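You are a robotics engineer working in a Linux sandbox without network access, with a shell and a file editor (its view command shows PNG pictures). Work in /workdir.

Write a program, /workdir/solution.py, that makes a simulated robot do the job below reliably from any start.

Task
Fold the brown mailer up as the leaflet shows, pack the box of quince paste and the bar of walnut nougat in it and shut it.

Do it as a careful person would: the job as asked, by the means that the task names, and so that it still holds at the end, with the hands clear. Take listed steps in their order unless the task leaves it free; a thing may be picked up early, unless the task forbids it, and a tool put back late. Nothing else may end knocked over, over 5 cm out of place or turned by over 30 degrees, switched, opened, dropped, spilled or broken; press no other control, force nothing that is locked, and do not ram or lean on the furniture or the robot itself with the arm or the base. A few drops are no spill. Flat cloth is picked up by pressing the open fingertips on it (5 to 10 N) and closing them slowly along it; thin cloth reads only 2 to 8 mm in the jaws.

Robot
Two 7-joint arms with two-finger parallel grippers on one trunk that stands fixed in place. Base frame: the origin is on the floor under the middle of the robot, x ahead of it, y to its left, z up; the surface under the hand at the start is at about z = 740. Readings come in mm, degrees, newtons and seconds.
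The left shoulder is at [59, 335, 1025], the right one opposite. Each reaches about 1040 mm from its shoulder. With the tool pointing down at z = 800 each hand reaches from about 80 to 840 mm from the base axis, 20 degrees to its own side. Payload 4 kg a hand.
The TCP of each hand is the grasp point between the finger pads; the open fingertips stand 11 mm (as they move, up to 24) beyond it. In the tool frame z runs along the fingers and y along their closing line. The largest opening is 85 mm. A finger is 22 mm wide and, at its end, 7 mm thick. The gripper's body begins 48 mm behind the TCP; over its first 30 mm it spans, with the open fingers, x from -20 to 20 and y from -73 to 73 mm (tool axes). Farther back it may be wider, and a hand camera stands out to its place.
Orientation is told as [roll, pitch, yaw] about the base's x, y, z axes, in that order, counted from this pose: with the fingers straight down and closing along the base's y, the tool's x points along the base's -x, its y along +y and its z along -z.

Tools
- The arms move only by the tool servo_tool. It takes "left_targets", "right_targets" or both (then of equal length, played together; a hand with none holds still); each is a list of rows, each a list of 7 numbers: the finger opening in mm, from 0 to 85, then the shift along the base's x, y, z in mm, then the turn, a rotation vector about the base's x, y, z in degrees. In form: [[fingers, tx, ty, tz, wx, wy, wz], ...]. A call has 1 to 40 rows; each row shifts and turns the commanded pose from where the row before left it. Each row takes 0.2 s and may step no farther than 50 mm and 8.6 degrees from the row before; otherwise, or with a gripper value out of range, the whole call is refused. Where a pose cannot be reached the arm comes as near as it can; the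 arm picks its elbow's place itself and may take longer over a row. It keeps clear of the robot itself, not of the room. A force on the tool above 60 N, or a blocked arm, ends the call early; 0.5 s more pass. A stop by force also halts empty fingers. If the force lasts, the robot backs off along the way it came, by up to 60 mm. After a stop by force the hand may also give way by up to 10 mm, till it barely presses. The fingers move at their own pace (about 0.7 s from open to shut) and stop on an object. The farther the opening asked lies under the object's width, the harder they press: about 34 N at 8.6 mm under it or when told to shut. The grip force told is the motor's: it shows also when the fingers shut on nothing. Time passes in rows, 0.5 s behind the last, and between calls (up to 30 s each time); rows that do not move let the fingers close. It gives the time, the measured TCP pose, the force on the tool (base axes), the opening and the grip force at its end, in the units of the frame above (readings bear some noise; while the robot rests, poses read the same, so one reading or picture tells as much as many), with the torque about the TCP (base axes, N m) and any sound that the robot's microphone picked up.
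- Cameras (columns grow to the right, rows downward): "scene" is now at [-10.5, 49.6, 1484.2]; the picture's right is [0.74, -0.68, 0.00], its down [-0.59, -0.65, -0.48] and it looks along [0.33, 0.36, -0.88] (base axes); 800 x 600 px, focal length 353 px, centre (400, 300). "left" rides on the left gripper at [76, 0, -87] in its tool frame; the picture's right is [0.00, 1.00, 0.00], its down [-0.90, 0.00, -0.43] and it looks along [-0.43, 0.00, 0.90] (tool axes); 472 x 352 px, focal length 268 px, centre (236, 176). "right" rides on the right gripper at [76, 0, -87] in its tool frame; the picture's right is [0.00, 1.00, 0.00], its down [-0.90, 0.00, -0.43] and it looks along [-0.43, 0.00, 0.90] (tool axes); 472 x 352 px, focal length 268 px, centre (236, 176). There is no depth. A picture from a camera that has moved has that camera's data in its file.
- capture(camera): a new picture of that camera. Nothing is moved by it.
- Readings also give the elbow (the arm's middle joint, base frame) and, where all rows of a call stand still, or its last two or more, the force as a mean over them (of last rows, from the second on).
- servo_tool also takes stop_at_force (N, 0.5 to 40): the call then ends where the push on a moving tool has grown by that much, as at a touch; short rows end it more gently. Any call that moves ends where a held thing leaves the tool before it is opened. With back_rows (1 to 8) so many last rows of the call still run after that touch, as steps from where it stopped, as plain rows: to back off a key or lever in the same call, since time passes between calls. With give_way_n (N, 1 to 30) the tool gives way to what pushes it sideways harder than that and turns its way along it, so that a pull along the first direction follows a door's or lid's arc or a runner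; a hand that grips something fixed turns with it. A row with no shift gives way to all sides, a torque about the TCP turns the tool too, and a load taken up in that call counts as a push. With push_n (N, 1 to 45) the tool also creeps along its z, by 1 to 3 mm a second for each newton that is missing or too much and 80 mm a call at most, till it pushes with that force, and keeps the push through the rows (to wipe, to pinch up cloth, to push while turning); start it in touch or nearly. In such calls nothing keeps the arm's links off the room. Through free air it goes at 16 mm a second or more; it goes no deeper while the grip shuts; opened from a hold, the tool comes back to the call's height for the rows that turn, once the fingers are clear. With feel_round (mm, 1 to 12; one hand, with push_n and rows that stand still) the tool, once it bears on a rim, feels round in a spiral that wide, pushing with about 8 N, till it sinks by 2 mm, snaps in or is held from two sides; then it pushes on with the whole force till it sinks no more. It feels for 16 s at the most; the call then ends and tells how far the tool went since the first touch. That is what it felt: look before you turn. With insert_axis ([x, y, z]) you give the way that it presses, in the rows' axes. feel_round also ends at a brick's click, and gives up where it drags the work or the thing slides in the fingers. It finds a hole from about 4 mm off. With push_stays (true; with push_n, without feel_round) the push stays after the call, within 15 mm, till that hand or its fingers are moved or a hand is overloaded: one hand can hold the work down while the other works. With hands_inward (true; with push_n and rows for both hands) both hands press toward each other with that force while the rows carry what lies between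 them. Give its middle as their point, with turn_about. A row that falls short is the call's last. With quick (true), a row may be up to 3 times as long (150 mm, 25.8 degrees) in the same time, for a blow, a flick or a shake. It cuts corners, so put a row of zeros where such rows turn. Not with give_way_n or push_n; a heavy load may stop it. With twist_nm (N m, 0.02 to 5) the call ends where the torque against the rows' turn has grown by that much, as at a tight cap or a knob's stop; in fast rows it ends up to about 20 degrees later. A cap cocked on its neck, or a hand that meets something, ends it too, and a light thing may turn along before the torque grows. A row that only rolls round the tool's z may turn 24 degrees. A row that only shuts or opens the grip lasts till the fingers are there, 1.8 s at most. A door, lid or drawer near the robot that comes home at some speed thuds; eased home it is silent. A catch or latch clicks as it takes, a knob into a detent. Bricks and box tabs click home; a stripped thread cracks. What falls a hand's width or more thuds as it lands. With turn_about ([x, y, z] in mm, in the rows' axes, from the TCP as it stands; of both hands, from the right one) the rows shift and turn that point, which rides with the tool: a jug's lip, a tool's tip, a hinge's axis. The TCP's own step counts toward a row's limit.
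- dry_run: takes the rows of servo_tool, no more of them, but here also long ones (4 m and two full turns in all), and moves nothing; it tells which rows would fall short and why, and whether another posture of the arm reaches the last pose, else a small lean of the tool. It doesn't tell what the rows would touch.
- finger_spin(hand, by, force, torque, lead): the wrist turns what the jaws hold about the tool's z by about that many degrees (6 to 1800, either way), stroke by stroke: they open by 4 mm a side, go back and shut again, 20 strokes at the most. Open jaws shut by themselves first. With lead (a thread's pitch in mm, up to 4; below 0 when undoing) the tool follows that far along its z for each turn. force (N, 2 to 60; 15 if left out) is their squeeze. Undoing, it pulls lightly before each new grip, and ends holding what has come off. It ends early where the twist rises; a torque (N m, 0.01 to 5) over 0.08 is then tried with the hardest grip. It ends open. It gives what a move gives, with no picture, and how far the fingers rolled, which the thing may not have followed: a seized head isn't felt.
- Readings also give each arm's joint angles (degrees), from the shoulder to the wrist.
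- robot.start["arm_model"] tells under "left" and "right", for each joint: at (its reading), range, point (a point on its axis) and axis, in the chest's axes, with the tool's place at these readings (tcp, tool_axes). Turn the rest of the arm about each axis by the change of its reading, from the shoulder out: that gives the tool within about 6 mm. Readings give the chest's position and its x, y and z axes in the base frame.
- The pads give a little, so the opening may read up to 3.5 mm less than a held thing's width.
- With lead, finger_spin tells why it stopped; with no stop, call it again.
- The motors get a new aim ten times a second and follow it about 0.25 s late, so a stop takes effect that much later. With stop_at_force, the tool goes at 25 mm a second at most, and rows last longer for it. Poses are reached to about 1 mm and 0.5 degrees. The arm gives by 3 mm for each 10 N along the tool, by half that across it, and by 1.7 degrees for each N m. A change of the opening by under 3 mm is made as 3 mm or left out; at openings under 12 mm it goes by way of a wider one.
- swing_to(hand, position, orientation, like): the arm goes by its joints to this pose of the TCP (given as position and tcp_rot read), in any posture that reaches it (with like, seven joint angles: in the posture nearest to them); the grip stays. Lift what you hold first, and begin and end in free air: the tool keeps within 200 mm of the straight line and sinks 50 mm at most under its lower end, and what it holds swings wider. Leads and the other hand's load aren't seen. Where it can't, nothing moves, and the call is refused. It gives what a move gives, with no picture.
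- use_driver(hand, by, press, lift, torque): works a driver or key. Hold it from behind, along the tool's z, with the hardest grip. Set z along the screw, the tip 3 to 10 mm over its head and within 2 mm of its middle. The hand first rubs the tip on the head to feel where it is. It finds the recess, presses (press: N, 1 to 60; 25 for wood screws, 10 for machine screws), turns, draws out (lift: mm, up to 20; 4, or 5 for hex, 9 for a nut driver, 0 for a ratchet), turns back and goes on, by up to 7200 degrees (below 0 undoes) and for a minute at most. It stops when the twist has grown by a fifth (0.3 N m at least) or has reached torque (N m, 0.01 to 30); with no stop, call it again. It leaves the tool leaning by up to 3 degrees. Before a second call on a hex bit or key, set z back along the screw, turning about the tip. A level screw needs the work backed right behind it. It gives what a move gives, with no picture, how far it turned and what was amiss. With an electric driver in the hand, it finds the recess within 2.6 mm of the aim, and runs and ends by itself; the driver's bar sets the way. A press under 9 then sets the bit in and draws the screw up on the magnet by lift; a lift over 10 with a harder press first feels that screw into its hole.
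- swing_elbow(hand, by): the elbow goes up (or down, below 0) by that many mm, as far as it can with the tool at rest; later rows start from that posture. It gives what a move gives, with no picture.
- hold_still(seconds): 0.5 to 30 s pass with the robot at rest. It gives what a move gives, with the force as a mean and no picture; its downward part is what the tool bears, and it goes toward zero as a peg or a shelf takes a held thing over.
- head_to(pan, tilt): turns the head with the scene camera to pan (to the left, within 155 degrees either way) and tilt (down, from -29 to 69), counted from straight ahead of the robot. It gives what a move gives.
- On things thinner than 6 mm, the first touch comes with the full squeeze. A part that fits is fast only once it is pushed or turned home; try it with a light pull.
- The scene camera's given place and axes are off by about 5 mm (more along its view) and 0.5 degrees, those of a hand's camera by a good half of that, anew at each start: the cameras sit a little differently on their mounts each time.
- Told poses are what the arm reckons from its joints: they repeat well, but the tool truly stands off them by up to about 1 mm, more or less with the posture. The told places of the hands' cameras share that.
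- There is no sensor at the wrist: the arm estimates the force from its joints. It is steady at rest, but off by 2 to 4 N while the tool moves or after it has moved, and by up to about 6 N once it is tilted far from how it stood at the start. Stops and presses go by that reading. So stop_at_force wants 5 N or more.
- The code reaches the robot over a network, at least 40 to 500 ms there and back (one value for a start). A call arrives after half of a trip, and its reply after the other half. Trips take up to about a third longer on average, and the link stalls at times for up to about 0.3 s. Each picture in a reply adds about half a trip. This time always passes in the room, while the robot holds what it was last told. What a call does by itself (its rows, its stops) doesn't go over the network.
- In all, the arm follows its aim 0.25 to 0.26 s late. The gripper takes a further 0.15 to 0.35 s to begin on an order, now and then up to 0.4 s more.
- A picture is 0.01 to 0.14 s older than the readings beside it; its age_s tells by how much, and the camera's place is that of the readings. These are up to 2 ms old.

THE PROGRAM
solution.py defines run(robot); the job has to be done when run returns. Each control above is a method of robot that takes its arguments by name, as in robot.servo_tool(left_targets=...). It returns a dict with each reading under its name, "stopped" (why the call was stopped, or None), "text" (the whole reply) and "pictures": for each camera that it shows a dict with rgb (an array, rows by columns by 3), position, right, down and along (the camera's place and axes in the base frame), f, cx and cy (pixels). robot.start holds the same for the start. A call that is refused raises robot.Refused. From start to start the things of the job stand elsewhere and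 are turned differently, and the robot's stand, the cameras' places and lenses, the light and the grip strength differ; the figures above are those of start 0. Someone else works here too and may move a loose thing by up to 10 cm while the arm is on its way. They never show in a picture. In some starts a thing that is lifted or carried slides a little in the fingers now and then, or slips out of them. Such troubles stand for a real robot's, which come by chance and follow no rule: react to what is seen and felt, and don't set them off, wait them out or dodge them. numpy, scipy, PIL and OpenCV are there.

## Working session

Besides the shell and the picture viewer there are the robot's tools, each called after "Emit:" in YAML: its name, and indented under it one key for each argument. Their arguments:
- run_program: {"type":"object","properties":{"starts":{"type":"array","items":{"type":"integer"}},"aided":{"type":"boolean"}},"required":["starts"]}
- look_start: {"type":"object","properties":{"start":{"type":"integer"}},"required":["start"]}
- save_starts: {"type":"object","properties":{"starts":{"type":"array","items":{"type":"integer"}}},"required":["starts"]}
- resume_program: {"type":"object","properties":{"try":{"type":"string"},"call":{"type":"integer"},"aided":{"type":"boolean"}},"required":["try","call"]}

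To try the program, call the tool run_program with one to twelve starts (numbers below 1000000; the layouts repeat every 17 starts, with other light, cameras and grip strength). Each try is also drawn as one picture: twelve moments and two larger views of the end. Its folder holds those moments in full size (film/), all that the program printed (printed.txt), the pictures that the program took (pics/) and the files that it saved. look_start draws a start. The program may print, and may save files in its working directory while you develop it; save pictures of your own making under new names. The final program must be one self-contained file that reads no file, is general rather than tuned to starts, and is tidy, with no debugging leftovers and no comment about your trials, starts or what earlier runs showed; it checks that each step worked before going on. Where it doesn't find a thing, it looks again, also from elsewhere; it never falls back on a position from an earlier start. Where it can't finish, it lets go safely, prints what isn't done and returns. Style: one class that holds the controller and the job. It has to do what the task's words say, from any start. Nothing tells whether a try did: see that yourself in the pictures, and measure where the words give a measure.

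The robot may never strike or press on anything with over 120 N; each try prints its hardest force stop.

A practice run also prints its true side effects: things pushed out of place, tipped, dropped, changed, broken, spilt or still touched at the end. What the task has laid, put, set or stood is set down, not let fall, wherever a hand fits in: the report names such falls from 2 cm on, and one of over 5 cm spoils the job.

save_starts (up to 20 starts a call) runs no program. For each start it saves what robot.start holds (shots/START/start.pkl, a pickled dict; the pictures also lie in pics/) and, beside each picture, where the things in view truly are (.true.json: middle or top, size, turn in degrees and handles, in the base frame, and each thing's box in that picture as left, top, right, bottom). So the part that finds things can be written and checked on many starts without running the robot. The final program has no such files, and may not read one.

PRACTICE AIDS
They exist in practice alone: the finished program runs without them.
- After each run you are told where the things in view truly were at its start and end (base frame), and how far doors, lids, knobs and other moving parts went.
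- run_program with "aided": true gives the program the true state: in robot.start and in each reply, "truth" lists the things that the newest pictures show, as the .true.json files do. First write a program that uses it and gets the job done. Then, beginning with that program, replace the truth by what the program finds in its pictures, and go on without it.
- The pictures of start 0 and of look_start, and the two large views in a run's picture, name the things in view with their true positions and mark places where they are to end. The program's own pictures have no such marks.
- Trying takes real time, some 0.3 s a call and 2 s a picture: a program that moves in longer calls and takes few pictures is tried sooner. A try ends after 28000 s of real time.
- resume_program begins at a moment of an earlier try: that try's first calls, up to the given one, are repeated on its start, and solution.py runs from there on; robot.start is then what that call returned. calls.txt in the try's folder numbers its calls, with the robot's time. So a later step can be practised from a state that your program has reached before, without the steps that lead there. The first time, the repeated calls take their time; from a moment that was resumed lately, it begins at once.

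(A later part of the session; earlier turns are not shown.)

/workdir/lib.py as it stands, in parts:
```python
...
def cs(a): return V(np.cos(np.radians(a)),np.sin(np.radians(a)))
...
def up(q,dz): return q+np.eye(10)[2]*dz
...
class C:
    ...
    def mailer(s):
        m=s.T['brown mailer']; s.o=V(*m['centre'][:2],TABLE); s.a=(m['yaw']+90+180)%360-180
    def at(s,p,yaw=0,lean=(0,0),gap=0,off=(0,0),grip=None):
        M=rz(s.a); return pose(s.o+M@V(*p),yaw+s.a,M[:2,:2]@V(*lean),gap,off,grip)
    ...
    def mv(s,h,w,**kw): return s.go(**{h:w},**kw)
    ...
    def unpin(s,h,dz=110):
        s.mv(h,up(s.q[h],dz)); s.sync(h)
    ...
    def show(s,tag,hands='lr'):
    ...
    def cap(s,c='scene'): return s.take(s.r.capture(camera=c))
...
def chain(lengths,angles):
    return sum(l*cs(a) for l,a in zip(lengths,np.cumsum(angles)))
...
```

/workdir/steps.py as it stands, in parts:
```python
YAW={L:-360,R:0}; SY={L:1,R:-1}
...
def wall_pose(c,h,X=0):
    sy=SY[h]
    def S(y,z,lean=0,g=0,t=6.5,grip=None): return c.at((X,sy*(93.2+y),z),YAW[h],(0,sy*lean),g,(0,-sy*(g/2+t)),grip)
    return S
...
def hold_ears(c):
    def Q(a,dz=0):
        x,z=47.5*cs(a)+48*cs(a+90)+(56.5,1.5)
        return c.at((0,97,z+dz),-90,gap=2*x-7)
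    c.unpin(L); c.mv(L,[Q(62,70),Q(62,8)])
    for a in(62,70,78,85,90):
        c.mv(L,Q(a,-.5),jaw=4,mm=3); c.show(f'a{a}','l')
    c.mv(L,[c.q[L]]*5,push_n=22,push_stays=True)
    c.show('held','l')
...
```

```bash
cd /workdir; cat >> steps.py <<'E'
def close_side(c,h):
    S=wall_pose(c,h)
    def K(O,I,r=38,t=6.5,g=0,lean=0,grip=None,T=10):
        return S(*(chain((65.1,6.9,r),(O,T,I))+(0,1.5)+1.5*cs(O+T+I-90)),lean,g,t,grip)
    c.mv(h,[S(45,130,10,44),K(40,60,lean=10,g=44)],mm=20)
    c.mv(h,[K(55,66,lean=10,g=44),K(72,70,lean=10,g=46),K(83,78,lean=10,g=48),K(85,88,lean=8,g=48)],mm=6,jaw=5); c.show('flat',h[0])
    def N(O,I,T=10,r=35,margin=0):
        y,z=chain((65.1,6.9,r),(O,T,I))+(0,1.5)+1.5*cs(O+T+I-90)
        return S(y,z,0,2+65*cs(O)[0]+margin-y,0)
    for A in(((86,105,10,35,3),(88,120,10,35,1)),((89,132,15),),((90,125,40),),((90,110,62),)):
        c.mv(h,[N(*a) for a in A],mm=3,jaw=3); c.show(f'down{A[-1]}',h[0])
    q=S(-8.4,31,0,10,0,0); c.mv(h,q,mm=2); c.mv(h,[q]*3); c.show('pinch',h[0])
    return q
E
sed -i "s/c.mv(L,Q(a,-.5),jaw=4,mm=3); c.show(f'a{a}','l')/c.mv(L,Q(a,-.5),jaw=4,mm=3)/" steps.py
cat > ex/h5.py <<'E'
def job(robot):
    c=C(robot); c.mailer(); c.a=0
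    hold_ears(c); print('calls',c.n-1)
    q=close_side(c,R); c.cap(R)
    q=c.at((0,-89.7,32),0,gap=30); c.mv(R,q); c.show('open','r'); c.mv(R,up(q,110)); c.cap(R); c.unpin(L); c.cap(L); c.cap(); c.show('end','rj')
E
./mk h5
```

```text
(no output)
```

Emit:
resume_program:
  try: "041_start0"
  call: 144
  aided: true

```text
start 0: the program ran to its end; ended at 365 s after 24 calls; force stops 0; side effects: gift tray was pushed out of place; picture: runs/043_start0/film.png
truly, at the start (base frame, mm): brown mailer middle [446.0, 617.0, 741.0], turned -103.0 degrees; box of quince paste middle [530.0, 228.0, 753.0], turned 169.0 degrees; brown mailer inside top [450.0, 616.0, 743.0], turned -103.0 degrees; bar of walnut nougat middle [407.0, 239.0, 753.0], turned 180.0 degrees; brown mailer back wall middle [533.0, 596.0, 741.0], turned to -0.0 degrees (shut 90.0, open 0.0); brown mailer right back ear middle [505.0, 485.0, 741.0], turned to 0.0 degrees (shut 90.0, open 0.0); brown mailer right outer wall middle [417.0, 494.0, 741.0], turned to -0.0 degrees (shut 90.0, open 0.0); brown mailer lid middle [618.0, 577.0, 741.0], turned to -0.0 degrees (shut 90.0, open 0.0); brown mailer right wall top middle [409.0, 459.0, 741.0], turned to 0.0 degrees (shut 90.0, open 0.0); brown mailer right lid wing middle [594.0, 473.0, 741.0], turned to 0.0 degrees (shut 90.0, open 0.0); brown mailer front wall middle [360.0, 637.0, 741.0], turned to 0.0 degrees (shut 90.0, open 0.0); brown mailer left back ear middle [558.0, 709.0, 741.0], turned to 0.0 degrees (shut 90.0, open 0.0); brown mailer right front ear middle [335.0, 525.0, 741.0], turned to -0.0 degrees (shut 90.0, open 0.0); brown mailer right inner wall middle [401.0, 425.0, 741.0], turned to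 0.0 degrees (shut 90.0, open 0.0); brown mailer left outer wall middle [475.0, 739.0, 741.0], turned to -0.0 degrees (shut 90.0, open 0.0); brown mailer left lid wing middle [642.0, 680.0, 741.0], turned to 0.0 degrees (shut 90.0, open 0.0)
truly, at the end (base frame, mm): brown mailer middle [394.0, 250.0, 741.0], turned -90.0 degrees; box of quince paste middle [780.0, 204.0, 753.0], turned -96.0 degrees; brown mailer inside top [398.0, 250.0, 743.0], turned -90.0 degrees; bar of walnut nougat middle [780.0, 80.0, 753.0], turned -85.0 degrees; brown mailer right inner wall middle [395.0, 139.0, 816.0], turned to 80.1 degrees (shut 90.0, open 0.0); brown mailer right wall top middle [395.0, 114.0, 795.0], turned to 14.1 degrees (shut 90.0, open 0.0); brown mailer right lid wing middle [505.0, 144.0, 847.0], turned to -1.2 degrees (shut 90.0, open 0.0); brown mailer left lid wing middle [503.0, 356.0, 847.0], turned to 1.2 degrees (shut 90.0, open 0.0); brown mailer right back ear middle [438.0, 154.0, 779.0], turned to 75.5 degrees (shut 90.0, open 0.0); brown mailer right front ear middle [358.0, 155.0, 776.0], turned to 80.6 degrees (shut 90.0, open 0.0); brown mailer left back ear middle [437.0, 346.0, 779.0], turned to 74.9 degrees (shut 90.0, open 0.0); brown mailer right outer wall middle [395.0, 136.0, 767.0], turned to 50.9 degrees (shut 90.0, open 0.0); brown mailer left front ear middle [357.0, 344.0, 776.0], turned to 80.3 degrees (shut 90.0, open 0.0); brown mailer lid middle [504.0, 250.0, 847.0], turned to -18.9 degrees (shut 90.0, open 0.0); brown mailer front wall middle [333.0, 249.0, 773.0], turned to 82.2 degrees (shut 90.0, open 0.0); brown mailer left outer wall middle [393.0, 376.0, 742.0], turned to 0.5 degrees (shut 90.0, open 0.0)
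truly, parts that move: brown mailer back wall turns from 90 (shut) to 0 (open) degrees: -0 at the start, -0 to 92.5 on the way, 71.6 at the end; brown mailer right back ear turns from 90 (shut) to 0 (open) degrees: 0 at the start, 0 to 101.4 on the way, 75.5 at the end; brown mailer right outer wall turns from 90 (shut) to 0 (open) degrees: -0 at the start, -0 to 95.7 on the way, 50.9 at the end; brown mailer lid turns from 90 (shut) to 0 (open) degrees: -0 at the start, -19 to -0 on the way, -18.9 at the end; brown mailer right wall top turns from 90 (shut) to 0 (open) degrees: 0 at the start, 0 to 33.3 on the way, 14.1 at the end; brown mailer right lid wing turns from 90 (shut) to 0 (open) degrees: 0 at the start, -1.2 to 0 on the way, -1.2 at the end; brown mailer front wall turns from 90 (shut) to 0 (open) degrees: 0 at the start, 0 to 92.5 on the way, 82.2 at the end; brown mailer left back ear turns from 90 (shut) to 0 (open) degrees: 0 at the start, 0 to 77 on the way, 74.9 at the end
[8] held | l(1.7,96.4,45.5) F(-1.1,3.1,22.3) g10.5/0.1 | m[0, 0, 2] y0 t0 B=92 F=92 lbe=75 lfe=81 lW=1 L=-19 rI=67 rW=-1 rT=10
calls 8
[10] flat | r(0.4,-60.6,73.2) F(1.8,-0.9,0.0) g46.9/0.4 | m[0, 0, 2] y0 t0 B=92 lbe=75 lfe=81 lW=1 rbe=89 rfe=89 rI=93 rW=-1 rO=73 rT=13
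[11] down(88, 120, 10, 35, 1) | r(0.6,-67.7,56.4) F(-0.5,-3.9,4.8) g33.3/2.1 | m[0, 0, 1] y0 t0 B=92 lbe=76 lfe=81 lW=1 rbe=89 rfe=89 rI=112 rW=-1 rO=85 rT=11
(left the tool)
[13] down(89, 132, 15) | r(0.4,-71.4,46.9) F(0.1,-1.2,2.1) g24.8/1.1 | m[0, 0, 1] y0 t0 B=92 lbe=76 lfe=81 lW=1 rbe=90 rfe=90 rI=127 rW=-1 rO=89 rT=15
[14] down(90, 125, 40) | r(0.5,-77.0,43.8) F(-1.1,-0.4,6.6) g18.4/3.6 | m[0, 0, 1] y0 t0 B=92 lbe=76 lfe=81 lW=1 rbe=90 rfe=90 rI=138 rW=-1 rO=90 rT=16
[15] down(90, 110, 62) | r(0.7,-78.5,42.5) F(-0.8,-0.2,9.3) g17.7/10.7 | m[0, 0, 1] y0 t0 B=92 lbe=76 lfe=81 lW=1 rbe=90 rfe=90 rI=137 rW=-1 rO=90 rT=19
[17] pinch | r(0.4,-82.2,40.7) F(-2.4,-1.5,13.1) g14.3/32.2 | m[0, 0, 1] y0 t0 B=92 lbe=76 lfe=81 lW=1 rbe=90 rfe=90 rI=133 rW=-1 rO=90 rT=32
[19] open | r(0.0,-88.7,32.3) F(-1.9,1.1,-0.4) g30.3/0.3 | m[0, 0, 2] y0 t0 B=92 F=92 lbe=76 lfe=81 lW=1 rfe=90 rI=129 rW=-1 rO=90 rT=30
[24] end | r(-0.3,-89.4,142.1) F(0.7,0.0,-1.1) g30.3/0.0 | m[-1, 0, 1] y0 t0 F=82 lbe=75 lfe=80 lW=1 lO=0 L=-19 rbe=76 rfe=81 rI=80 rW=-1 rO=51 rT=14 J[45, 47, -22, 64, 17, 72, 114]sw18
```

```bash
cd /workdir; python3 - <<'E'
s=open('steps.py').read()
a=s.index('def close_side')
s=s[:a]+'''def close_side(c,h,tilt=25,X=15):
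    sy=SY[h]
    def S(y,z,g=0,t=6.5,grip=None): return c.at((X,sy*(93.2+y),z),YAW[h],(-tilt,0),g,(11,-sy*(g/2+t)),grip)
    def K(O,I,r=38,g=44,T=10):
        return S(*(chain((65.1,6.9,r),(O,T,I))+(0,1.5)+1.5*cs(O+T+I-90)),g)
    c.mv(h,[S(45,130,44),K(40,60)],mm=20)
    c.mv(h,[K(55,66),K(72,70,g=46),K(83,78,g=48),K(87,88,g=46)],mm=6,jaw=5); c.show('flat',h[0])
    N=lambda g,z,y=2,grip=None:S(y-g,z,g,0,grip)
    c.mv(h,[N(36,60),N(31,48),N(30,30)],mm=4,jaw=3); c.show('down',h[0])
    for z in(20,15,10,5):
        c.mv(h,N(30,z),mm=3); c.show(f'z{z}',h[0])
        if c.last[h+'_force'][2]>16: break
    for g in(22,15,9):
        c.mv(h,N(g,z),mm=2,jaw=3); c.show(f'g{g}',h[0])
    for k in range(4):
        z-=3; c.mv(h,N(9,z),mm=2); c.show(f'press{z}',h[0])
        if c.last[h+'_force'][2]>40: break
    return N
'''
open('steps.py','w').write(s)
E
cat > ex/h6.py <<'E'
def job(robot):
    c=C(robot); c.mailer(); c.a=0
    N=close_side(c,R); c.cap(R)
    q=N(30,22,12); c.mv(R,q); c.show('open','r'); c.mv(R,up(q,110)); c.cap(R); c.unpin(L); c.cap(L); c.cap(); c.show('end','rj')
E
./mk h6
```

```text
(no output)
```

Emit:
resume_program:
  try: "043_start0"
  call: 152
  aided: true

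```text
start 0: the program ran to its end; ended at 378 s after 20 calls; force stops 3, the hardest at 67 N; side effects: gift tray was pushed out of place; picture: runs/044_start0/film.png
truly, at the start (base frame, mm): brown mailer middle [446.0, 617.0, 741.0], turned -103.0 degrees; box of quince paste middle [530.0, 228.0, 753.0], turned 169.0 degrees; brown mailer inside top [450.0, 616.0, 743.0], turned -103.0 degrees; bar of walnut nougat middle [407.0, 239.0, 753.0], turned 180.0 degrees; brown mailer back wall middle [533.0, 596.0, 741.0], turned to -0.0 degrees (shut 90.0, open 0.0); brown mailer right back ear middle [505.0, 485.0, 741.0], turned to 0.0 degrees (shut 90.0, open 0.0); brown mailer right outer wall middle [417.0, 494.0, 741.0], turned to -0.0 degrees (shut 90.0, open 0.0); brown mailer lid middle [618.0, 577.0, 741.0], turned to -0.0 degrees (shut 90.0, open 0.0); brown mailer right wall top middle [409.0, 459.0, 741.0], turned to 0.0 degrees (shut 90.0, open 0.0); brown mailer right lid wing middle [594.0, 473.0, 741.0], turned to 0.0 degrees (shut 90.0, open 0.0); brown mailer front wall middle [360.0, 637.0, 741.0], turned to 0.0 degrees (shut 90.0, open 0.0); brown mailer left back ear middle [558.0, 709.0, 741.0], turned to 0.0 degrees (shut 90.0, open 0.0); brown mailer right front ear middle [335.0, 525.0, 741.0], turned to -0.0 degrees (shut 90.0, open 0.0); brown mailer right inner wall middle [401.0, 425.0, 741.0], turned to 0.0 degrees (shut 90.0, open 0.0); brown mailer left outer wall middle [475.0, 739.0, 741.0], turned to -0.0 degrees (shut 90.0, open 0.0); brown mailer left lid wing middle [642.0, 680.0, 741.0], turned to 0.0 degrees (shut 90.0, open 0.0)
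truly, at the end (base frame, mm): brown mailer middle [392.0, 232.0, 741.0], turned -91.0 degrees; brown mailer inside top [396.0, 232.0, 743.0], turned -91.0 degrees; brown mailer right inner wall middle [389.0, 127.0, 815.0], turned to 42.3 degrees (shut 90.0, open 0.0); brown mailer right lid wing middle [500.0, 123.0, 847.0], turned to -1.2 degrees (shut 90.0, open 0.0); brown mailer right wall top middle [388.0, 98.0, 795.0], turned to 56.1 degrees (shut 90.0, open 0.0); brown mailer right back ear middle [433.0, 134.0, 779.0], turned to 75.4 degrees (shut 90.0, open 0.0); brown mailer lid middle [502.0, 229.0, 847.0], turned to -18.8 degrees (shut 90.0, open 0.0); brown mailer left lid wing middle [505.0, 335.0, 847.0], turned to 1.2 degrees (shut 90.0, open 0.0); brown mailer right front ear middle [353.0, 139.0, 776.0], turned to 80.5 degrees (shut 90.0, open 0.0); brown mailer right outer wall middle [389.0, 118.0, 767.0], turned to 50.6 degrees (shut 90.0, open 0.0); brown mailer left back ear middle [440.0, 333.0, 778.0], turned to 58.6 degrees (shut 90.0, open 0.0); brown mailer back wall middle [459.0, 230.0, 772.0], turned to 71.6 degrees (shut 90.0, open 0.0); brown mailer left front ear middle [356.0, 334.0, 775.0], turned to 63.2 degrees (shut 90.0, open 0.0); brown mailer tuck flap middle [552.0, 228.0, 914.0], turned to 1.2 degrees (shut 90.0, open 0.0); brown mailer front wall middle [331.0, 233.0, 773.0], turned to 82.2 degrees (shut 90.0, open 0.0); brown mailer left outer wall middle [395.0, 358.0, 742.0], turned to 0.1 degrees (shut 90.0, open 0.0)
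truly, parts that move: brown mailer back wall turns from 90 (shut) to 0 (open) degrees: -0 at the start, -0 to 92.5 on the way, 71.6 at the end; brown mailer right back ear turns from 90 (shut) to 0 (open) degrees: 0 at the start, 0 to 89.5 on the way, 75.4 at the end; brown mailer right outer wall turns from 90 (shut) to 0 (open) degrees: -0 at the start, -0 to 88.8 on the way, 50.6 at the end; brown mailer lid turns from 90 (shut) to 0 (open) degrees: -0 at the start, -19 to -0 on the way, -18.8 at the end; brown mailer right wall top turns from 90 (shut) to 0 (open) degrees: 0 at the start, 0 to 95.3 on the way, 56.1 at the end; brown mailer right lid wing turns from 90 (shut) to 0 (open) degrees: 0 at the start, -1.2 to 0 on the way, -1.2 at the end; brown mailer front wall turns from 90 (shut) to 0 (open) degrees: 0 at the start, 0 to 92.5 on the way, 82.2 at the end; brown mailer left back ear turns from 90 (shut) to 0 (open) degrees: 0 at the start, 0 to 76.1 on the way, 58.6 at the end
[2] flat | r(15.0,-58.0,72.0) F(-0.2,0.2,-0.4) g46.9/0.1 | m[0, 0, 2] y0 t0 B=92 lbe=75 lfe=81 lW=1 L=-19 rbe=89 rfe=89 rI=94 rW=-1 rO=72
[3] down | r(15.7,-64.2,67.6) F(-9.3,-16.3,55.8) g34.7/15.7 | m[0, 0, 1] y0 t0 B=92 lbe=76 lfe=81 lW=1 L=-19 rbe=89 rfe=89 rI=24 rW=-1 rO=78
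!! stopped in row 2 (right hand): the force on the tool passed its limit at 64 N (the readings are from after the stop); the commanded pose is now the measured one []
[4] z20 | r(14.8,-63.3,69.6) F(-2.2,-1.1,5.1) g30.3/1.2 | m[0, 0, 1] y0 t0 B=92 lbe=75 lfe=80 lW=1 L=-19 rbe=89 rfe=89 rI=54 rW=-1 rO=80 STOP
!! stopped in row 16 (right hand): the force on the tool passed its limit at 67 N (the readings are from after the stop); the commanded pose is now the measured one []
[5] z15 | r(14.7,-60.7,67.7) F(-2.0,-1.6,5.6) g30.3/1.1 | m[0, 0, 1] y0 t0 B=91 lbe=73 lfe=79 lW=1 L=-19 rbe=89 rfe=89 rI=35 rW=-1 rO=81 STOP
!! stopped in row 16 (right hand): the force on the tool passed its limit at 67 N (the readings are from after the stop); the commanded pose is now the measured one []
[6] z10 | r(14.6,-58.4,67.1) F(-3.2,-2.1,5.0) g30.3/1.6 | m[0, 0, 1] y0 t0 B=91 lbe=72 lfe=78 lW=1 L=-19 rbe=89 rfe=89 rI=32 rW=-1 rO=82 STOP
[7] z5 | r(20.9,-55.7,29.4) F(4.0,1.9,37.2) g37.7/6.7 | m[0, 0, 1] y0 t0 B=91 F=91 lbe=72 lfe=78 lW=1 rbe=90 rfe=90 rI=51 rW=-1 rO=89
[8] g22 | r(20.6,-60.5,29.5) F(6.4,7.5,34.9) g35.4/6.7 | m[0, 0, 1] y0 t0 B=91 F=91 lbe=72 lfe=78 lW=1 rbe=90 rfe=90 rI=52 rW=-1 rO=89
[9] g15 | r(19.8,-65.5,29.3) F(6.8,11.0,34.7) g35.4/6.5 | m[0, -1, 2] y0 t0 B=91 F=91 lbe=71 lfe=76 lW=1 rbe=90 rfe=90 rI=52 rW=-1 rO=89
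[10] g9 | r(18.9,-70.5,29.5) F(5.9,11.9,33.3) g35.4/6.4 | m[-1, -3, 2] y0 t0 B=91 F=91 lbe=68 lfe=74 lW=1 rbe=90 rfe=90 rI=53 rW=-1 rO=89
[11] press2 | r(18.8,-70.5,29.5) F(4.5,9.3,38.1) g35.4/6.6 | m[-1, -4, 1] y0 t0 B=91 F=91 lbe=68 lfe=74 lW=1 rbe=90 rfe=90 rI=53 rW=-1 rO=89
[12] press-1 | r(18.8,-70.5,29.3) F(3.9,8.2,42.7) g35.4/6.5 | m[-1, -4, 1] y0 t0 B=91 F=91 lbe=68 lfe=74 lW=1 rbe=90 rfe=90 rI=53 rW=-1 rO=89
[14] open | r(15.1,-68.7,30.0) F(1.6,5.4,13.6) g36.7/0.1 | m[-3, -12, 1] y-1 t0 B=91 F=91 lbe=58 lfe=66 lW=1 rfe=90 rI=53 rW=-1 rO=89 rT=94
(left the tool)
[20] end | r(14.9,-75.3,131.8) F(0.4,-1.0,-1.6) g29.9/0.1 | m[-3, -18, 1] y-1 t0 B=72 F=82 lbe=59 lfe=63 lW=1 L=-19 rbe=75 rfe=80 rI=42 rW=-1 rO=51 rT=56 T=1 J[59, 41, -12, 82, 39, 54, 91]sw9
```

```bash
cd /workdir; ls runs/044*/pics | grep png; python3 - <<'E'
from PIL import Image
import glob
fs=sorted(glob.glob('/workdir/runs/044*/pics/*right.png'))+sorted(glob.glob('/workdir/runs/043*/pics/*right.png'))
fs=[f for f in fs if '/000' not in f]
print(fs)
W=Image.new('RGB',(944*2,704))
for i,f in enumerate([fs[-4] if len(fs)>4 else fs[0],fs[-2]]):
    W.paste(Image.open(f).convert('RGB').point(lambda v:int(255*(v/255)**0.55)).resize((944,704),Image.LANCZOS),(944*i,0))
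W.save('/workdir/pics/a.png')
E
```

```text
208_right.png
213_right.png
215_left.png
216_scene.png
['/workdir/runs/044_start0/pics/208_right.png', '/workdir/runs/044_start0/pics/213_right.png', '/workdir/runs/043_start0/pics/203_right.png', '/workdir/runs/043_start0/pics/206_right.png']
```

View /workdir/pics/a.png

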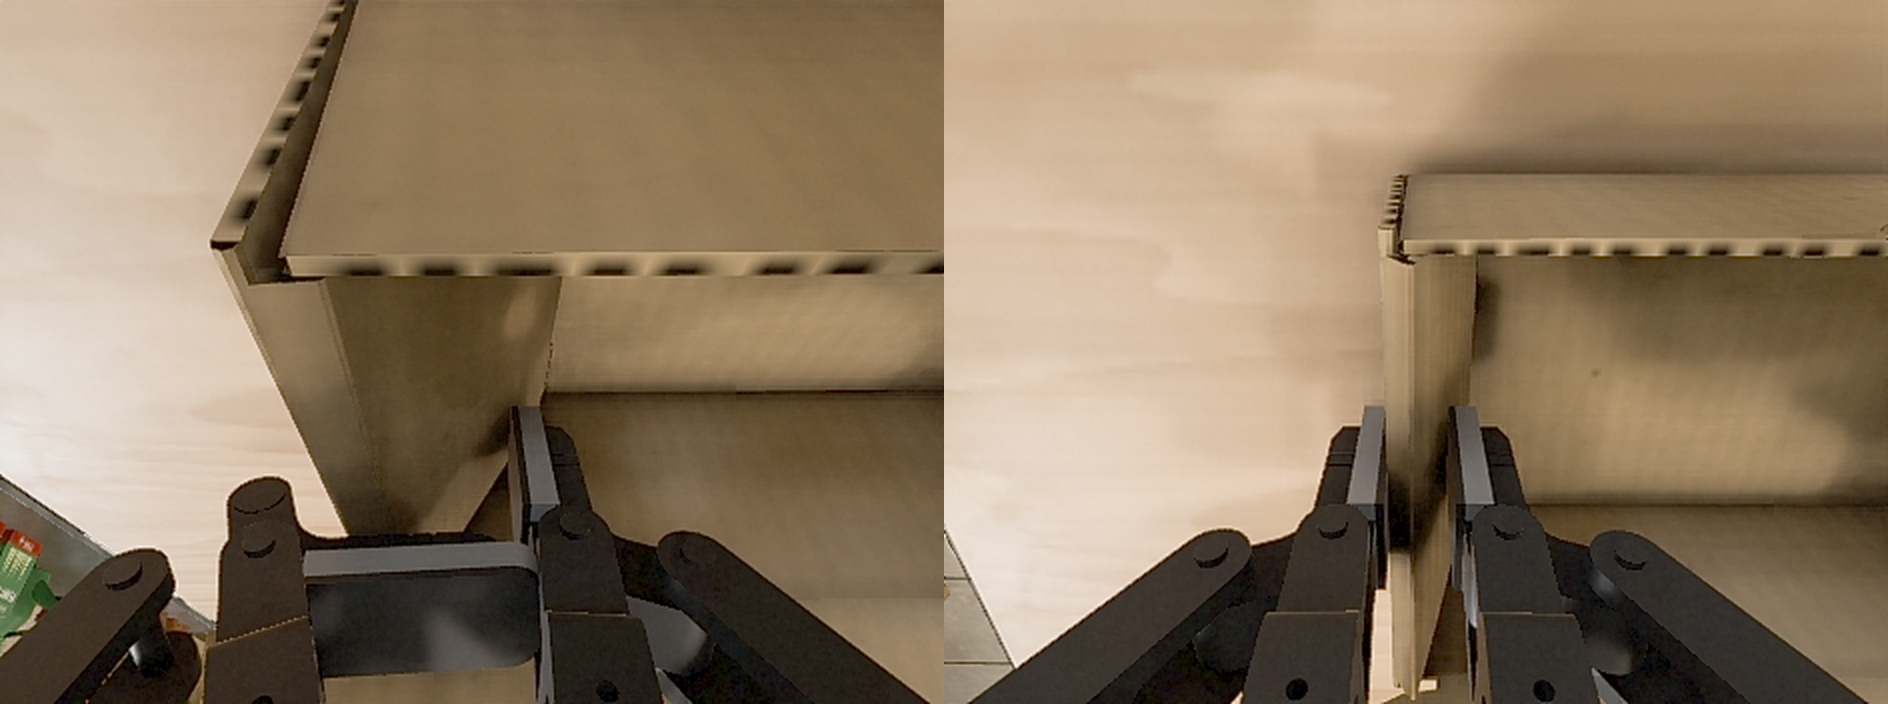

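```bash
cd /workdir; python3 - <<'E'
s=open('steps.py').read()
a=s.index('def close_side')
s=s[:a]+'''def close_side(c,h,tilt=25,X=15):
    sy=SY[h]
    def S(y,z,g=0,t=6.5,grip=None): return c.at((X,sy*(93.2+y),z),YAW[h],(-tilt,0),g,(11,-sy*(g/2+t)),grip)
    def K(O,I,r=38,g=70,T=10):
        return S(*(chain((65.1,6.9,r),(O,T,I))+(0,1.5)+1.5*cs(O+T+I-90)),g)
    c.mv(h,[S(45,130,70),K(40,60)],mm=20)
    N=lambda g,z,y=2,grip=None:S(y-g,z,g,0,grip)
    c.mv(h,[K(55,66),K(72,70),K(83,78),N(66,68,36),N(62,56,32)],mm=6,jaw=5); c.show('flat',h[0])
    c.mv(h,[N(34,54,4),N(31,46),N(31,30)],mm=4,jaw=4); c.show('down',h[0])
    for z in(20,15,10,5):
        c.mv(h,N(31,z),mm=3); c.show(f'z{z}',h[0])
        if c.last[h+'_force'][2]>16: break
    c.cap(h)
    for g in(22,15,9):
        c.mv(h,N(g,z),mm=2,jaw=3); c.show(f'g{g}',h[0])
    for k in range(4):
        z-=3; c.mv(h,N(9,z),mm=2); c.show(f'press{z}',h[0])
        if c.last[h+'_force'][2]>40: break
    return N
'''
open('steps.py','w').write(s)
E
./mk h6
```

```text
(no output)
```

Emit:
resume_program:
  try: "043_start0"
  call: 152
  aided: true

```text
start 0: the program ran to its end; ended at 374 s after 23 calls; force stops 0; side effects: gift tray was pushed out of place; picture: runs/045_start0/film.png
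truly, at the start (base frame, mm): brown mailer middle [446.0, 617.0, 741.0], turned -103.0 degrees; box of quince paste middle [530.0, 228.0, 753.0], turned 169.0 degrees; brown mailer inside top [450.0, 616.0, 743.0], turned -103.0 degrees; bar of walnut nougat middle [407.0, 239.0, 753.0], turned 180.0 degrees; brown mailer back wall middle [533.0, 596.0, 741.0], turned to -0.0 degrees (shut 90.0, open 0.0); brown mailer right back ear middle [505.0, 485.0, 741.0], turned to 0.0 degrees (shut 90.0, open 0.0); brown mailer right outer wall middle [417.0, 494.0, 741.0], turned to -0.0 degrees (shut 90.0, open 0.0); brown mailer lid middle [618.0, 577.0, 741.0], turned to -0.0 degrees (shut 90.0, open 0.0); brown mailer right wall top middle [409.0, 459.0, 741.0], turned to 0.0 degrees (shut 90.0, open 0.0); brown mailer right lid wing middle [594.0, 473.0, 741.0], turned to 0.0 degrees (shut 90.0, open 0.0); brown mailer front wall middle [360.0, 637.0, 741.0], turned to 0.0 degrees (shut 90.0, open 0.0); brown mailer left back ear middle [558.0, 709.0, 741.0], turned to 0.0 degrees (shut 90.0, open 0.0); brown mailer right front ear middle [335.0, 525.0, 741.0], turned to -0.0 degrees (shut 90.0, open 0.0); brown mailer right inner wall middle [401.0, 425.0, 741.0], turned to 0.0 degrees (shut 90.0, open 0.0); brown mailer left outer wall middle [475.0, 739.0, 741.0], turned to -0.0 degrees (shut 90.0, open 0.0); brown mailer left lid wing middle [642.0, 680.0, 741.0], turned to 0.0 degrees (shut 90.0, open 0.0)
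truly, at the end (base frame, mm): brown mailer middle [395.0, 247.0, 741.0], turned -90.0 degrees; brown mailer inside top [399.0, 247.0, 743.0], turned -90.0 degrees; brown mailer right inner wall middle [396.0, 141.0, 809.0], turned to 80.8 degrees (shut 90.0, open 0.0); brown mailer right lid wing middle [507.0, 141.0, 847.0], turned to -1.2 degrees (shut 90.0, open 0.0); brown mailer right wall top middle [396.0, 111.0, 795.0], turned to 28.9 degrees (shut 90.0, open 0.0); brown mailer right back ear middle [439.0, 151.0, 779.0], turned to 75.5 degrees (shut 90.0, open 0.0); brown mailer left lid wing middle [505.0, 353.0, 847.0], turned to 1.2 degrees (shut 90.0, open 0.0); brown mailer right front ear middle [360.0, 152.0, 776.0], turned to 80.5 degrees (shut 90.0, open 0.0); brown mailer right outer wall middle [396.0, 132.0, 767.0], turned to 50.2 degrees (shut 90.0, open 0.0); brown mailer lid middle [506.0, 247.0, 847.0], turned to -18.8 degrees (shut 90.0, open 0.0); brown mailer left back ear middle [438.0, 345.0, 779.0], turned to 71.8 degrees (shut 90.0, open 0.0); brown mailer left front ear middle [358.0, 342.0, 776.0], turned to 77.1 degrees (shut 90.0, open 0.0); brown mailer back wall middle [462.0, 247.0, 773.0], turned to 71.6 degrees (shut 90.0, open 0.0); brown mailer front wall middle [335.0, 246.0, 773.0], turned to 82.2 degrees (shut 90.0, open 0.0); brown mailer tuck flap middle [556.0, 248.0, 914.0], turned to 1.2 degrees (shut 90.0, open 0.0); brown mailer left outer wall middle [395.0, 373.0, 742.0], turned to 0.4 degrees (shut 90.0, open 0.0)
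truly, parts that move: brown mailer back wall turns from 90 (shut) to 0 (open) degrees: -0 at the start, -0 to 92.5 on the way, 71.6 at the end; brown mailer right back ear turns from 90 (shut) to 0 (open) degrees: 0 at the start, 0 to 90.3 on the way, 75.5 at the end; brown mailer right outer wall turns from 90 (shut) to 0 (open) degrees: -0 at the start, -0 to 90.5 on the way, 50.2 at the end; brown mailer lid turns from 90 (shut) to 0 (open) degrees: -0 at the start, -18.9 to -0 on the way, -18.8 at the end; brown mailer right wall top turns from 90 (shut) to 0 (open) degrees: 0 at the start, 0 to 57.7 on the way, 28.9 at the end; brown mailer right lid wing turns from 90 (shut) to 0 (open) degrees: 0 at the start, -1.2 to 0 on the way, -1.2 at the end; brown mailer front wall turns from 90 (shut) to 0 (open) degrees: 0 at the start, 0 to 92.5 on the way, 82.2 at the end; brown mailer left back ear turns from 90 (shut) to 0 (open) degrees: 0 at the start, 0 to 77 on the way, 71.8 at the end
[2] flat | r(15.2,-61.0,60.4) F(-0.2,-0.4,4.5) g62.6/1.1 | m[0, 0, 1] y0 t0 B=92 lbe=76 lfe=81 lW=1 L=-19 rbe=89 rfe=89 rI=104 rW=-1 rO=73
(left the tool)
[4] down | r(14.7,-63.9,30.8) F(0.3,1.6,0.5) g30.9/0.4 | m[2, 1, 1] y1 t0 B=92 F=92 lbe=77 lfe=82 lW=1 lO=0 rbe=90 rfe=90 rI=132 rW=-1 rO=89
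[5] z20 | r(14.7,-63.6,22.0) F(1.1,2.3,1.4) g30.9/0.3 | m[2, 1, 1] y1 t0 B=92 F=92 lbe=77 lfe=82 lW=1 lO=0 rbe=90 rfe=90 rI=137 rW=-1 rO=90
[6] z15 | r(14.7,-63.0,16.9) F(0.6,2.2,1.8) g30.9/1.1 | m[2, 1, 1] y1 t0 B=92 F=92 lbe=77 lfe=82 lW=1 lO=0 rbe=90 rfe=90 rI=138 rW=-1 rO=90
[7] z10 | r(15.0,-63.2,12.7) F(1.1,2.4,2.4) g31.3/1.9 | m[2, 1, 1] y1 t0 B=92 F=92 lbe=77 lfe=82 lW=1 lO=0 rbe=90 rfe=90 rI=137 rW=-1 rO=90
[8] z5 | r(15.0,-63.9,9.7) F(-0.3,-2.1,7.7) g31.6/2.6 | m[2, 1, 1] y1 t0 B=92 F=92 lbe=77 lfe=82 lW=1 lO=0 rbe=90 rfe=90 rI=136 rW=-1 rO=90
[10] g22 | r(13.8,-70.1,7.4) F(1.3,3.0,2.2) g24.8/10.5 | m[1, 1, 1] y1 t0 B=92 F=92 lbe=77 lfe=82 lW=1 lO=0 rbe=90 rfe=90 rI=134 rO=90 rT=29
[11] g15 | r(13.6,-76.7,6.6) F(1.4,6.7,2.0) g19.0/12.8 | m[1, 1, 1] y1 t0 B=91 lbe=77 lfe=82 lW=1 lO=0 rbe=90 rfe=90 rI=130 rW=-1 rO=90 rT=39
[12] g9 | r(13.9,-83.3,6.0) F(1.5,6.8,0.0) g11.9/9.4 | m[1, 1, 1] y1 t0 B=91 lbe=77 lfe=82 lW=1 lO=0 rbe=90 rfe=90 rI=125 rW=-1 rO=90 rT=51
[13] press2 | r(13.9,-83.7,5.7) F(0.5,4.2,4.3) g11.2/7.3 | m[1, 1, 1] y1 t0 B=91 lbe=77 lfe=82 lW=1 lO=0 rbe=90 rfe=90 rI=123 rW=-1 rO=90 rT=54
[14] press-1 | r(13.9,-83.9,5.5) F(-0.6,2.4,9.4) g11.2/5.9 | m[1, 1, 1] y1 t0 B=91 lbe=77 lfe=82 lW=1 lO=0 rbe=90 rfe=90 rI=122 rW=-1 rO=90 rT=56
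[15] press-4 | r(13.8,-83.7,5.1) F(-1.6,1.3,14.3) g10.9/6.1 | m[1, 1, 1] y1 t0 B=91 lbe=77 lfe=82 lW=1 lO=0 rbe=90 rfe=90 rI=122 rW=-1 rO=90 rT=57
[16] press-7 | r(13.8,-83.8,4.9) F(-2.3,0.1,17.6) g10.9/5.7 | m[1, 1, 1] y1 t0 B=91 lbe=77 lfe=82 lW=1 lO=0 rbe=90 rfe=90 rI=121 rW=-1 rO=90 rT=58
[18] open | r(15.0,-75.2,22.3) F(0.4,1.6,-1.5) g29.9/0.2 | m[1, -2, 8] y1 t4 B=91 lbe=76 lfe=81 lW=1 lO=4 rbe=90 rfe=90 rI=120 rW=-1 rO=90 rT=48
[23] end | r(15.1,-75.3,132.5) F(1.0,2.1,-1.7) g29.9/0.0 | m[0, -3, 1] y0 t0 B=72 F=82 lbe=72 lfe=77 lW=1 L=-19 rbe=76 rfe=80 rI=81 rW=-1 rO=50 rT=29 T=1 J[60, 41, -10, 82, 38, 54, 91]sw8
```

```bash
cd /workdir; python3 - <<'E'
s=open('steps.py').read()
s=s.replace("def close_side(c,h,tilt=25,X=15)","def close_side(c,h,tilt=38,X=32)")
s=s.replace("""    for z in(20,15,10,5):
        c.mv(h,N(31,z),mm=3); c.show(f'z{z}',h[0])
        if c.last[h+'_force'][2]>16: break
""","""    for z in(24,19,14,9):
        c.mv(h,N(31,z),mm=3); c.show(f'z{z}',h[0])
        if c.last[h+'_force'][2]>8: break
""")
open('steps.py','w').write(s)
E
./mk h6
```

```text
(no output)
```

Emit:
resume_program:
  try: "043_start0"
  call: 152
  aided: true

```text
start 0: the program ran to its end; ended at 364 s after 17 calls; force stops 0; side effects: gift tray was pushed out of place; picture: runs/046_start0/film.png
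truly, at the start (base frame, mm): brown mailer middle [446.0, 617.0, 741.0], turned -103.0 degrees; box of quince paste middle [530.0, 228.0, 753.0], turned 169.0 degrees; brown mailer inside top [450.0, 616.0, 743.0], turned -103.0 degrees; bar of walnut nougat middle [407.0, 239.0, 753.0], turned 180.0 degrees; brown mailer back wall middle [533.0, 596.0, 741.0], turned to -0.0 degrees (shut 90.0, open 0.0); brown mailer right back ear middle [505.0, 485.0, 741.0], turned to 0.0 degrees (shut 90.0, open 0.0); brown mailer right outer wall middle [417.0, 494.0, 741.0], turned to -0.0 degrees (shut 90.0, open 0.0); brown mailer lid middle [618.0, 577.0, 741.0], turned to -0.0 degrees (shut 90.0, open 0.0); brown mailer right wall top middle [409.0, 459.0, 741.0], turned to 0.0 degrees (shut 90.0, open 0.0); brown mailer right lid wing middle [594.0, 473.0, 741.0], turned to 0.0 degrees (shut 90.0, open 0.0); brown mailer front wall middle [360.0, 637.0, 741.0], turned to 0.0 degrees (shut 90.0, open 0.0); brown mailer left back ear middle [558.0, 709.0, 741.0], turned to 0.0 degrees (shut 90.0, open 0.0); brown mailer right front ear middle [335.0, 525.0, 741.0], turned to -0.0 degrees (shut 90.0, open 0.0); brown mailer right inner wall middle [401.0, 425.0, 741.0], turned to 0.0 degrees (shut 90.0, open 0.0); brown mailer left outer wall middle [475.0, 739.0, 741.0], turned to -0.0 degrees (shut 90.0, open 0.0); brown mailer left lid wing middle [642.0, 680.0, 741.0], turned to 0.0 degrees (shut 90.0, open 0.0)
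truly, at the end (base frame, mm): brown mailer middle [393.0, 246.0, 741.0], turned -91.0 degrees; box of quince paste middle [780.0, 204.0, 753.0], turned -96.0 degrees; brown mailer inside top [397.0, 246.0, 743.0], turned -91.0 degrees; bar of walnut nougat middle [780.0, 80.0, 753.0], turned -85.0 degrees; brown mailer right inner wall middle [391.0, 127.0, 822.0], turned to 69.4 degrees (shut 90.0, open 0.0); brown mailer right lid wing middle [501.0, 138.0, 847.0], turned to -1.2 degrees (shut 90.0, open 0.0); brown mailer right wall top middle [390.0, 109.0, 794.0], turned to 9.5 degrees (shut 90.0, open 0.0); brown mailer right back ear middle [434.0, 149.0, 779.0], turned to 75.5 degrees (shut 90.0, open 0.0); brown mailer left lid wing middle [505.0, 350.0, 847.0], turned to 1.2 degrees (shut 90.0, open 0.0); brown mailer lid middle [503.0, 244.0, 847.0], turned to -18.8 degrees (shut 90.0, open 0.0); brown mailer right outer wall middle [391.0, 131.0, 766.0], turned to 49.6 degrees (shut 90.0, open 0.0); brown mailer right front ear middle [355.0, 153.0, 776.0], turned to 80.5 degrees (shut 90.0, open 0.0); brown mailer left back ear middle [438.0, 343.0, 779.0], turned to 71.7 degrees (shut 90.0, open 0.0); brown mailer left front ear middle [358.0, 342.0, 776.0], turned to 77.4 degrees (shut 90.0, open 0.0); brown mailer back wall middle [459.0, 245.0, 773.0], turned to 71.6 degrees (shut 90.0, open 0.0); brown mailer tuck flap middle [553.0, 243.0, 914.0], turned to 1.2 degrees (shut 90.0, open 0.0)
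truly, parts that move: brown mailer back wall turns from 90 (shut) to 0 (open) degrees: -0 at the start, -0 to 92.5 on the way, 71.6 at the end; brown mailer right back ear turns from 90 (shut) to 0 (open) degrees: 0 at the start, 0 to 91.1 on the way, 75.5 at the end; brown mailer right outer wall turns from 90 (shut) to 0 (open) degrees: -0 at the start, -0 to 80.9 on the way, 49.6 at the end; brown mailer lid turns from 90 (shut) to 0 (open) degrees: -0 at the start, -18.9 to -0 on the way, -18.8 at the end; brown mailer right wall top turns from 90 (shut) to 0 (open) degrees: 0 at the start, 0 to 9.6 on the way, 9.5 at the end; brown mailer right lid wing turns from 90 (shut) to 0 (open) degrees: 0 at the start, -1.2 to 0 on the way, -1.2 at the end; brown mailer front wall turns from 90 (shut) to 0 (open) degrees: 0 at the start, 0 to 92.5 on the way, 91.8 at the end; brown mailer left back ear turns from 90 (shut) to 0 (open) degrees: 0 at the start, 0 to 78.7 on the way, 71.7 at the end
[2] flat | r(33.4,-61.4,60.9) F(2.4,0.1,5.7) g62.6/0.5 | m[0, 0, 1] y0 t0 B=92 lbe=76 lfe=81 lW=1 L=-19 rbe=89 rfe=89 rI=104 rW=-1 rO=73
[3] down | r(37.4,-70.5,59.1) F(-6.4,-21.9,46.1) g43.9/31.9 | m[2, 2, 1] y1 t0 B=92 lbe=78 lfe=83 lW=1 L=-19 rbe=90 rfe=92 rI=110 rW=-1 rO=75
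[4] z24 | r(37.6,-69.5,58.2) F(-9.3,-23.7,54.7) g43.5/30.5 | m[2, 2, 1] y1 t0 B=92 lbe=78 lfe=84 lW=1 L=-19 rbe=91 rfe=93 rI=112 rW=-1 rO=76
[6] g22 | r(37.9,-72.8,56.4) F(-3.5,-14.1,47.5) g43.2/28.7 | m[2, 3, 1] y1 t0 B=92 lbe=78 lfe=84 lW=1 rbe=91 rfe=94 rI=114 rW=-1 rO=78 rT=6
[7] g15 | r(38.1,-75.4,55.7) F(-1.3,-7.9,44.0) g42.8/27.7 | m[2, 3, 1] y1 t0 B=92 lbe=78 lfe=84 lW=1 rbe=91 rfe=93 rI=114 rW=-1 rO=78 rT=6
[8] g9 | r(37.9,-77.4,54.2) F(1.2,-0.3,40.6) g42.2/32.0 | m[2, 3, 1] y1 t0 B=92 lbe=78 lfe=84 lW=1 rbe=89 rfe=91 rI=116 rW=-1 rO=79 rT=4
[9] press21 | r(37.9,-76.9,53.3) F(0.2,-1.8,43.5) g42.8/31.0 | m[2, 3, 1] y1 t0 B=92 lbe=78 lfe=84 lW=1 rbe=89 rfe=91 rI=118 rW=-1 rO=80 rT=4
[11] open | r(37.4,-65.2,53.4) F(1.2,-0.1,41.2) g42.2/29.1 | m[2, 3, 1] y1 t0 B=92 lbe=79 lfe=84 lW=1 rbe=89 rfe=90 rI=119 rW=-1 rO=81 rT=3
(left the tool)
[17] end | r(31.5,-75.7,132.0) F(0.0,0.5,-2.4) g28.9/0.0 | m[-2, -4, 1] y-1 t0 B=72 lbe=72 lfe=77 lW=1 L=-19 rbe=76 rfe=80 rI=69 rW=-1 rO=50 rT=10 T=1 J[74, 41, 5, 88, 47, 47, 78]sw-3
```

```bash
cd /workdir; python3 - <<'E'
s=open('steps.py').read()
a=s.index('def close_side')
s=s[:a]+'''def close_side(c,h,tilt=38,X=28):
    sy=SY[h]
    def A(O,lean=25,g=56,back=0):
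        y,z=52*cs(O)+1.5*cs(O-90)+(0,1.5)+back*cs(O-lean)
        return c.at((X,sy*(93.2+y),z),YAW[h],(0,sy*(lean+90-O)),g,(0,sy*g/2))
    def N(g,z,t=tilt,y=1.5,grip=None): return c.at((X,sy*(93.2+y),z+11*cs(t)[1]),YAW[h],(-t,0),g,(0,sy*g/2),grip)
    c.mv(h,[up(A(50,back=70),50),A(46,back=70),A(46)],mm=20); c.show('in',h[0])
    c.mv(h,[A(O) for O in (55,65,75,83,91)],mm=6); c.show('upright',h[0])
    c.mv(h,[A(91,12,46),N(35,53,0)],mm=5,jaw=4,deg=4); c.show('flat',h[0])
    c.mv(h,[N(31,46,10),N(30,34,tilt)],mm=5,jaw=4,deg=5); c.show('down',h[0])
    for z in(27,21,15,9):
        c.mv(h,N(30,z),mm=3); c.show(f'z{z}',h[0])
        if c.last[h+'_force'][2]>8: break
    c.cap(h)
    for g in(22,15,9):
        c.mv(h,N(g,z),mm=2,jaw=3); c.show(f'g{g}',h[0])
    for k in range(4):
        z-=3; c.mv(h,N(9,z),mm=2); c.show(f'press{z}',h[0])
        if c.last[h+'_force'][2]>40: break
    return N
'''
open('steps.py','w').write(s)
E
sed -i 's/q=N(30,22,12)/q=N(30,25,38,12)/' ex/h6.py; ./mk h6
```

```text
(no output)
```

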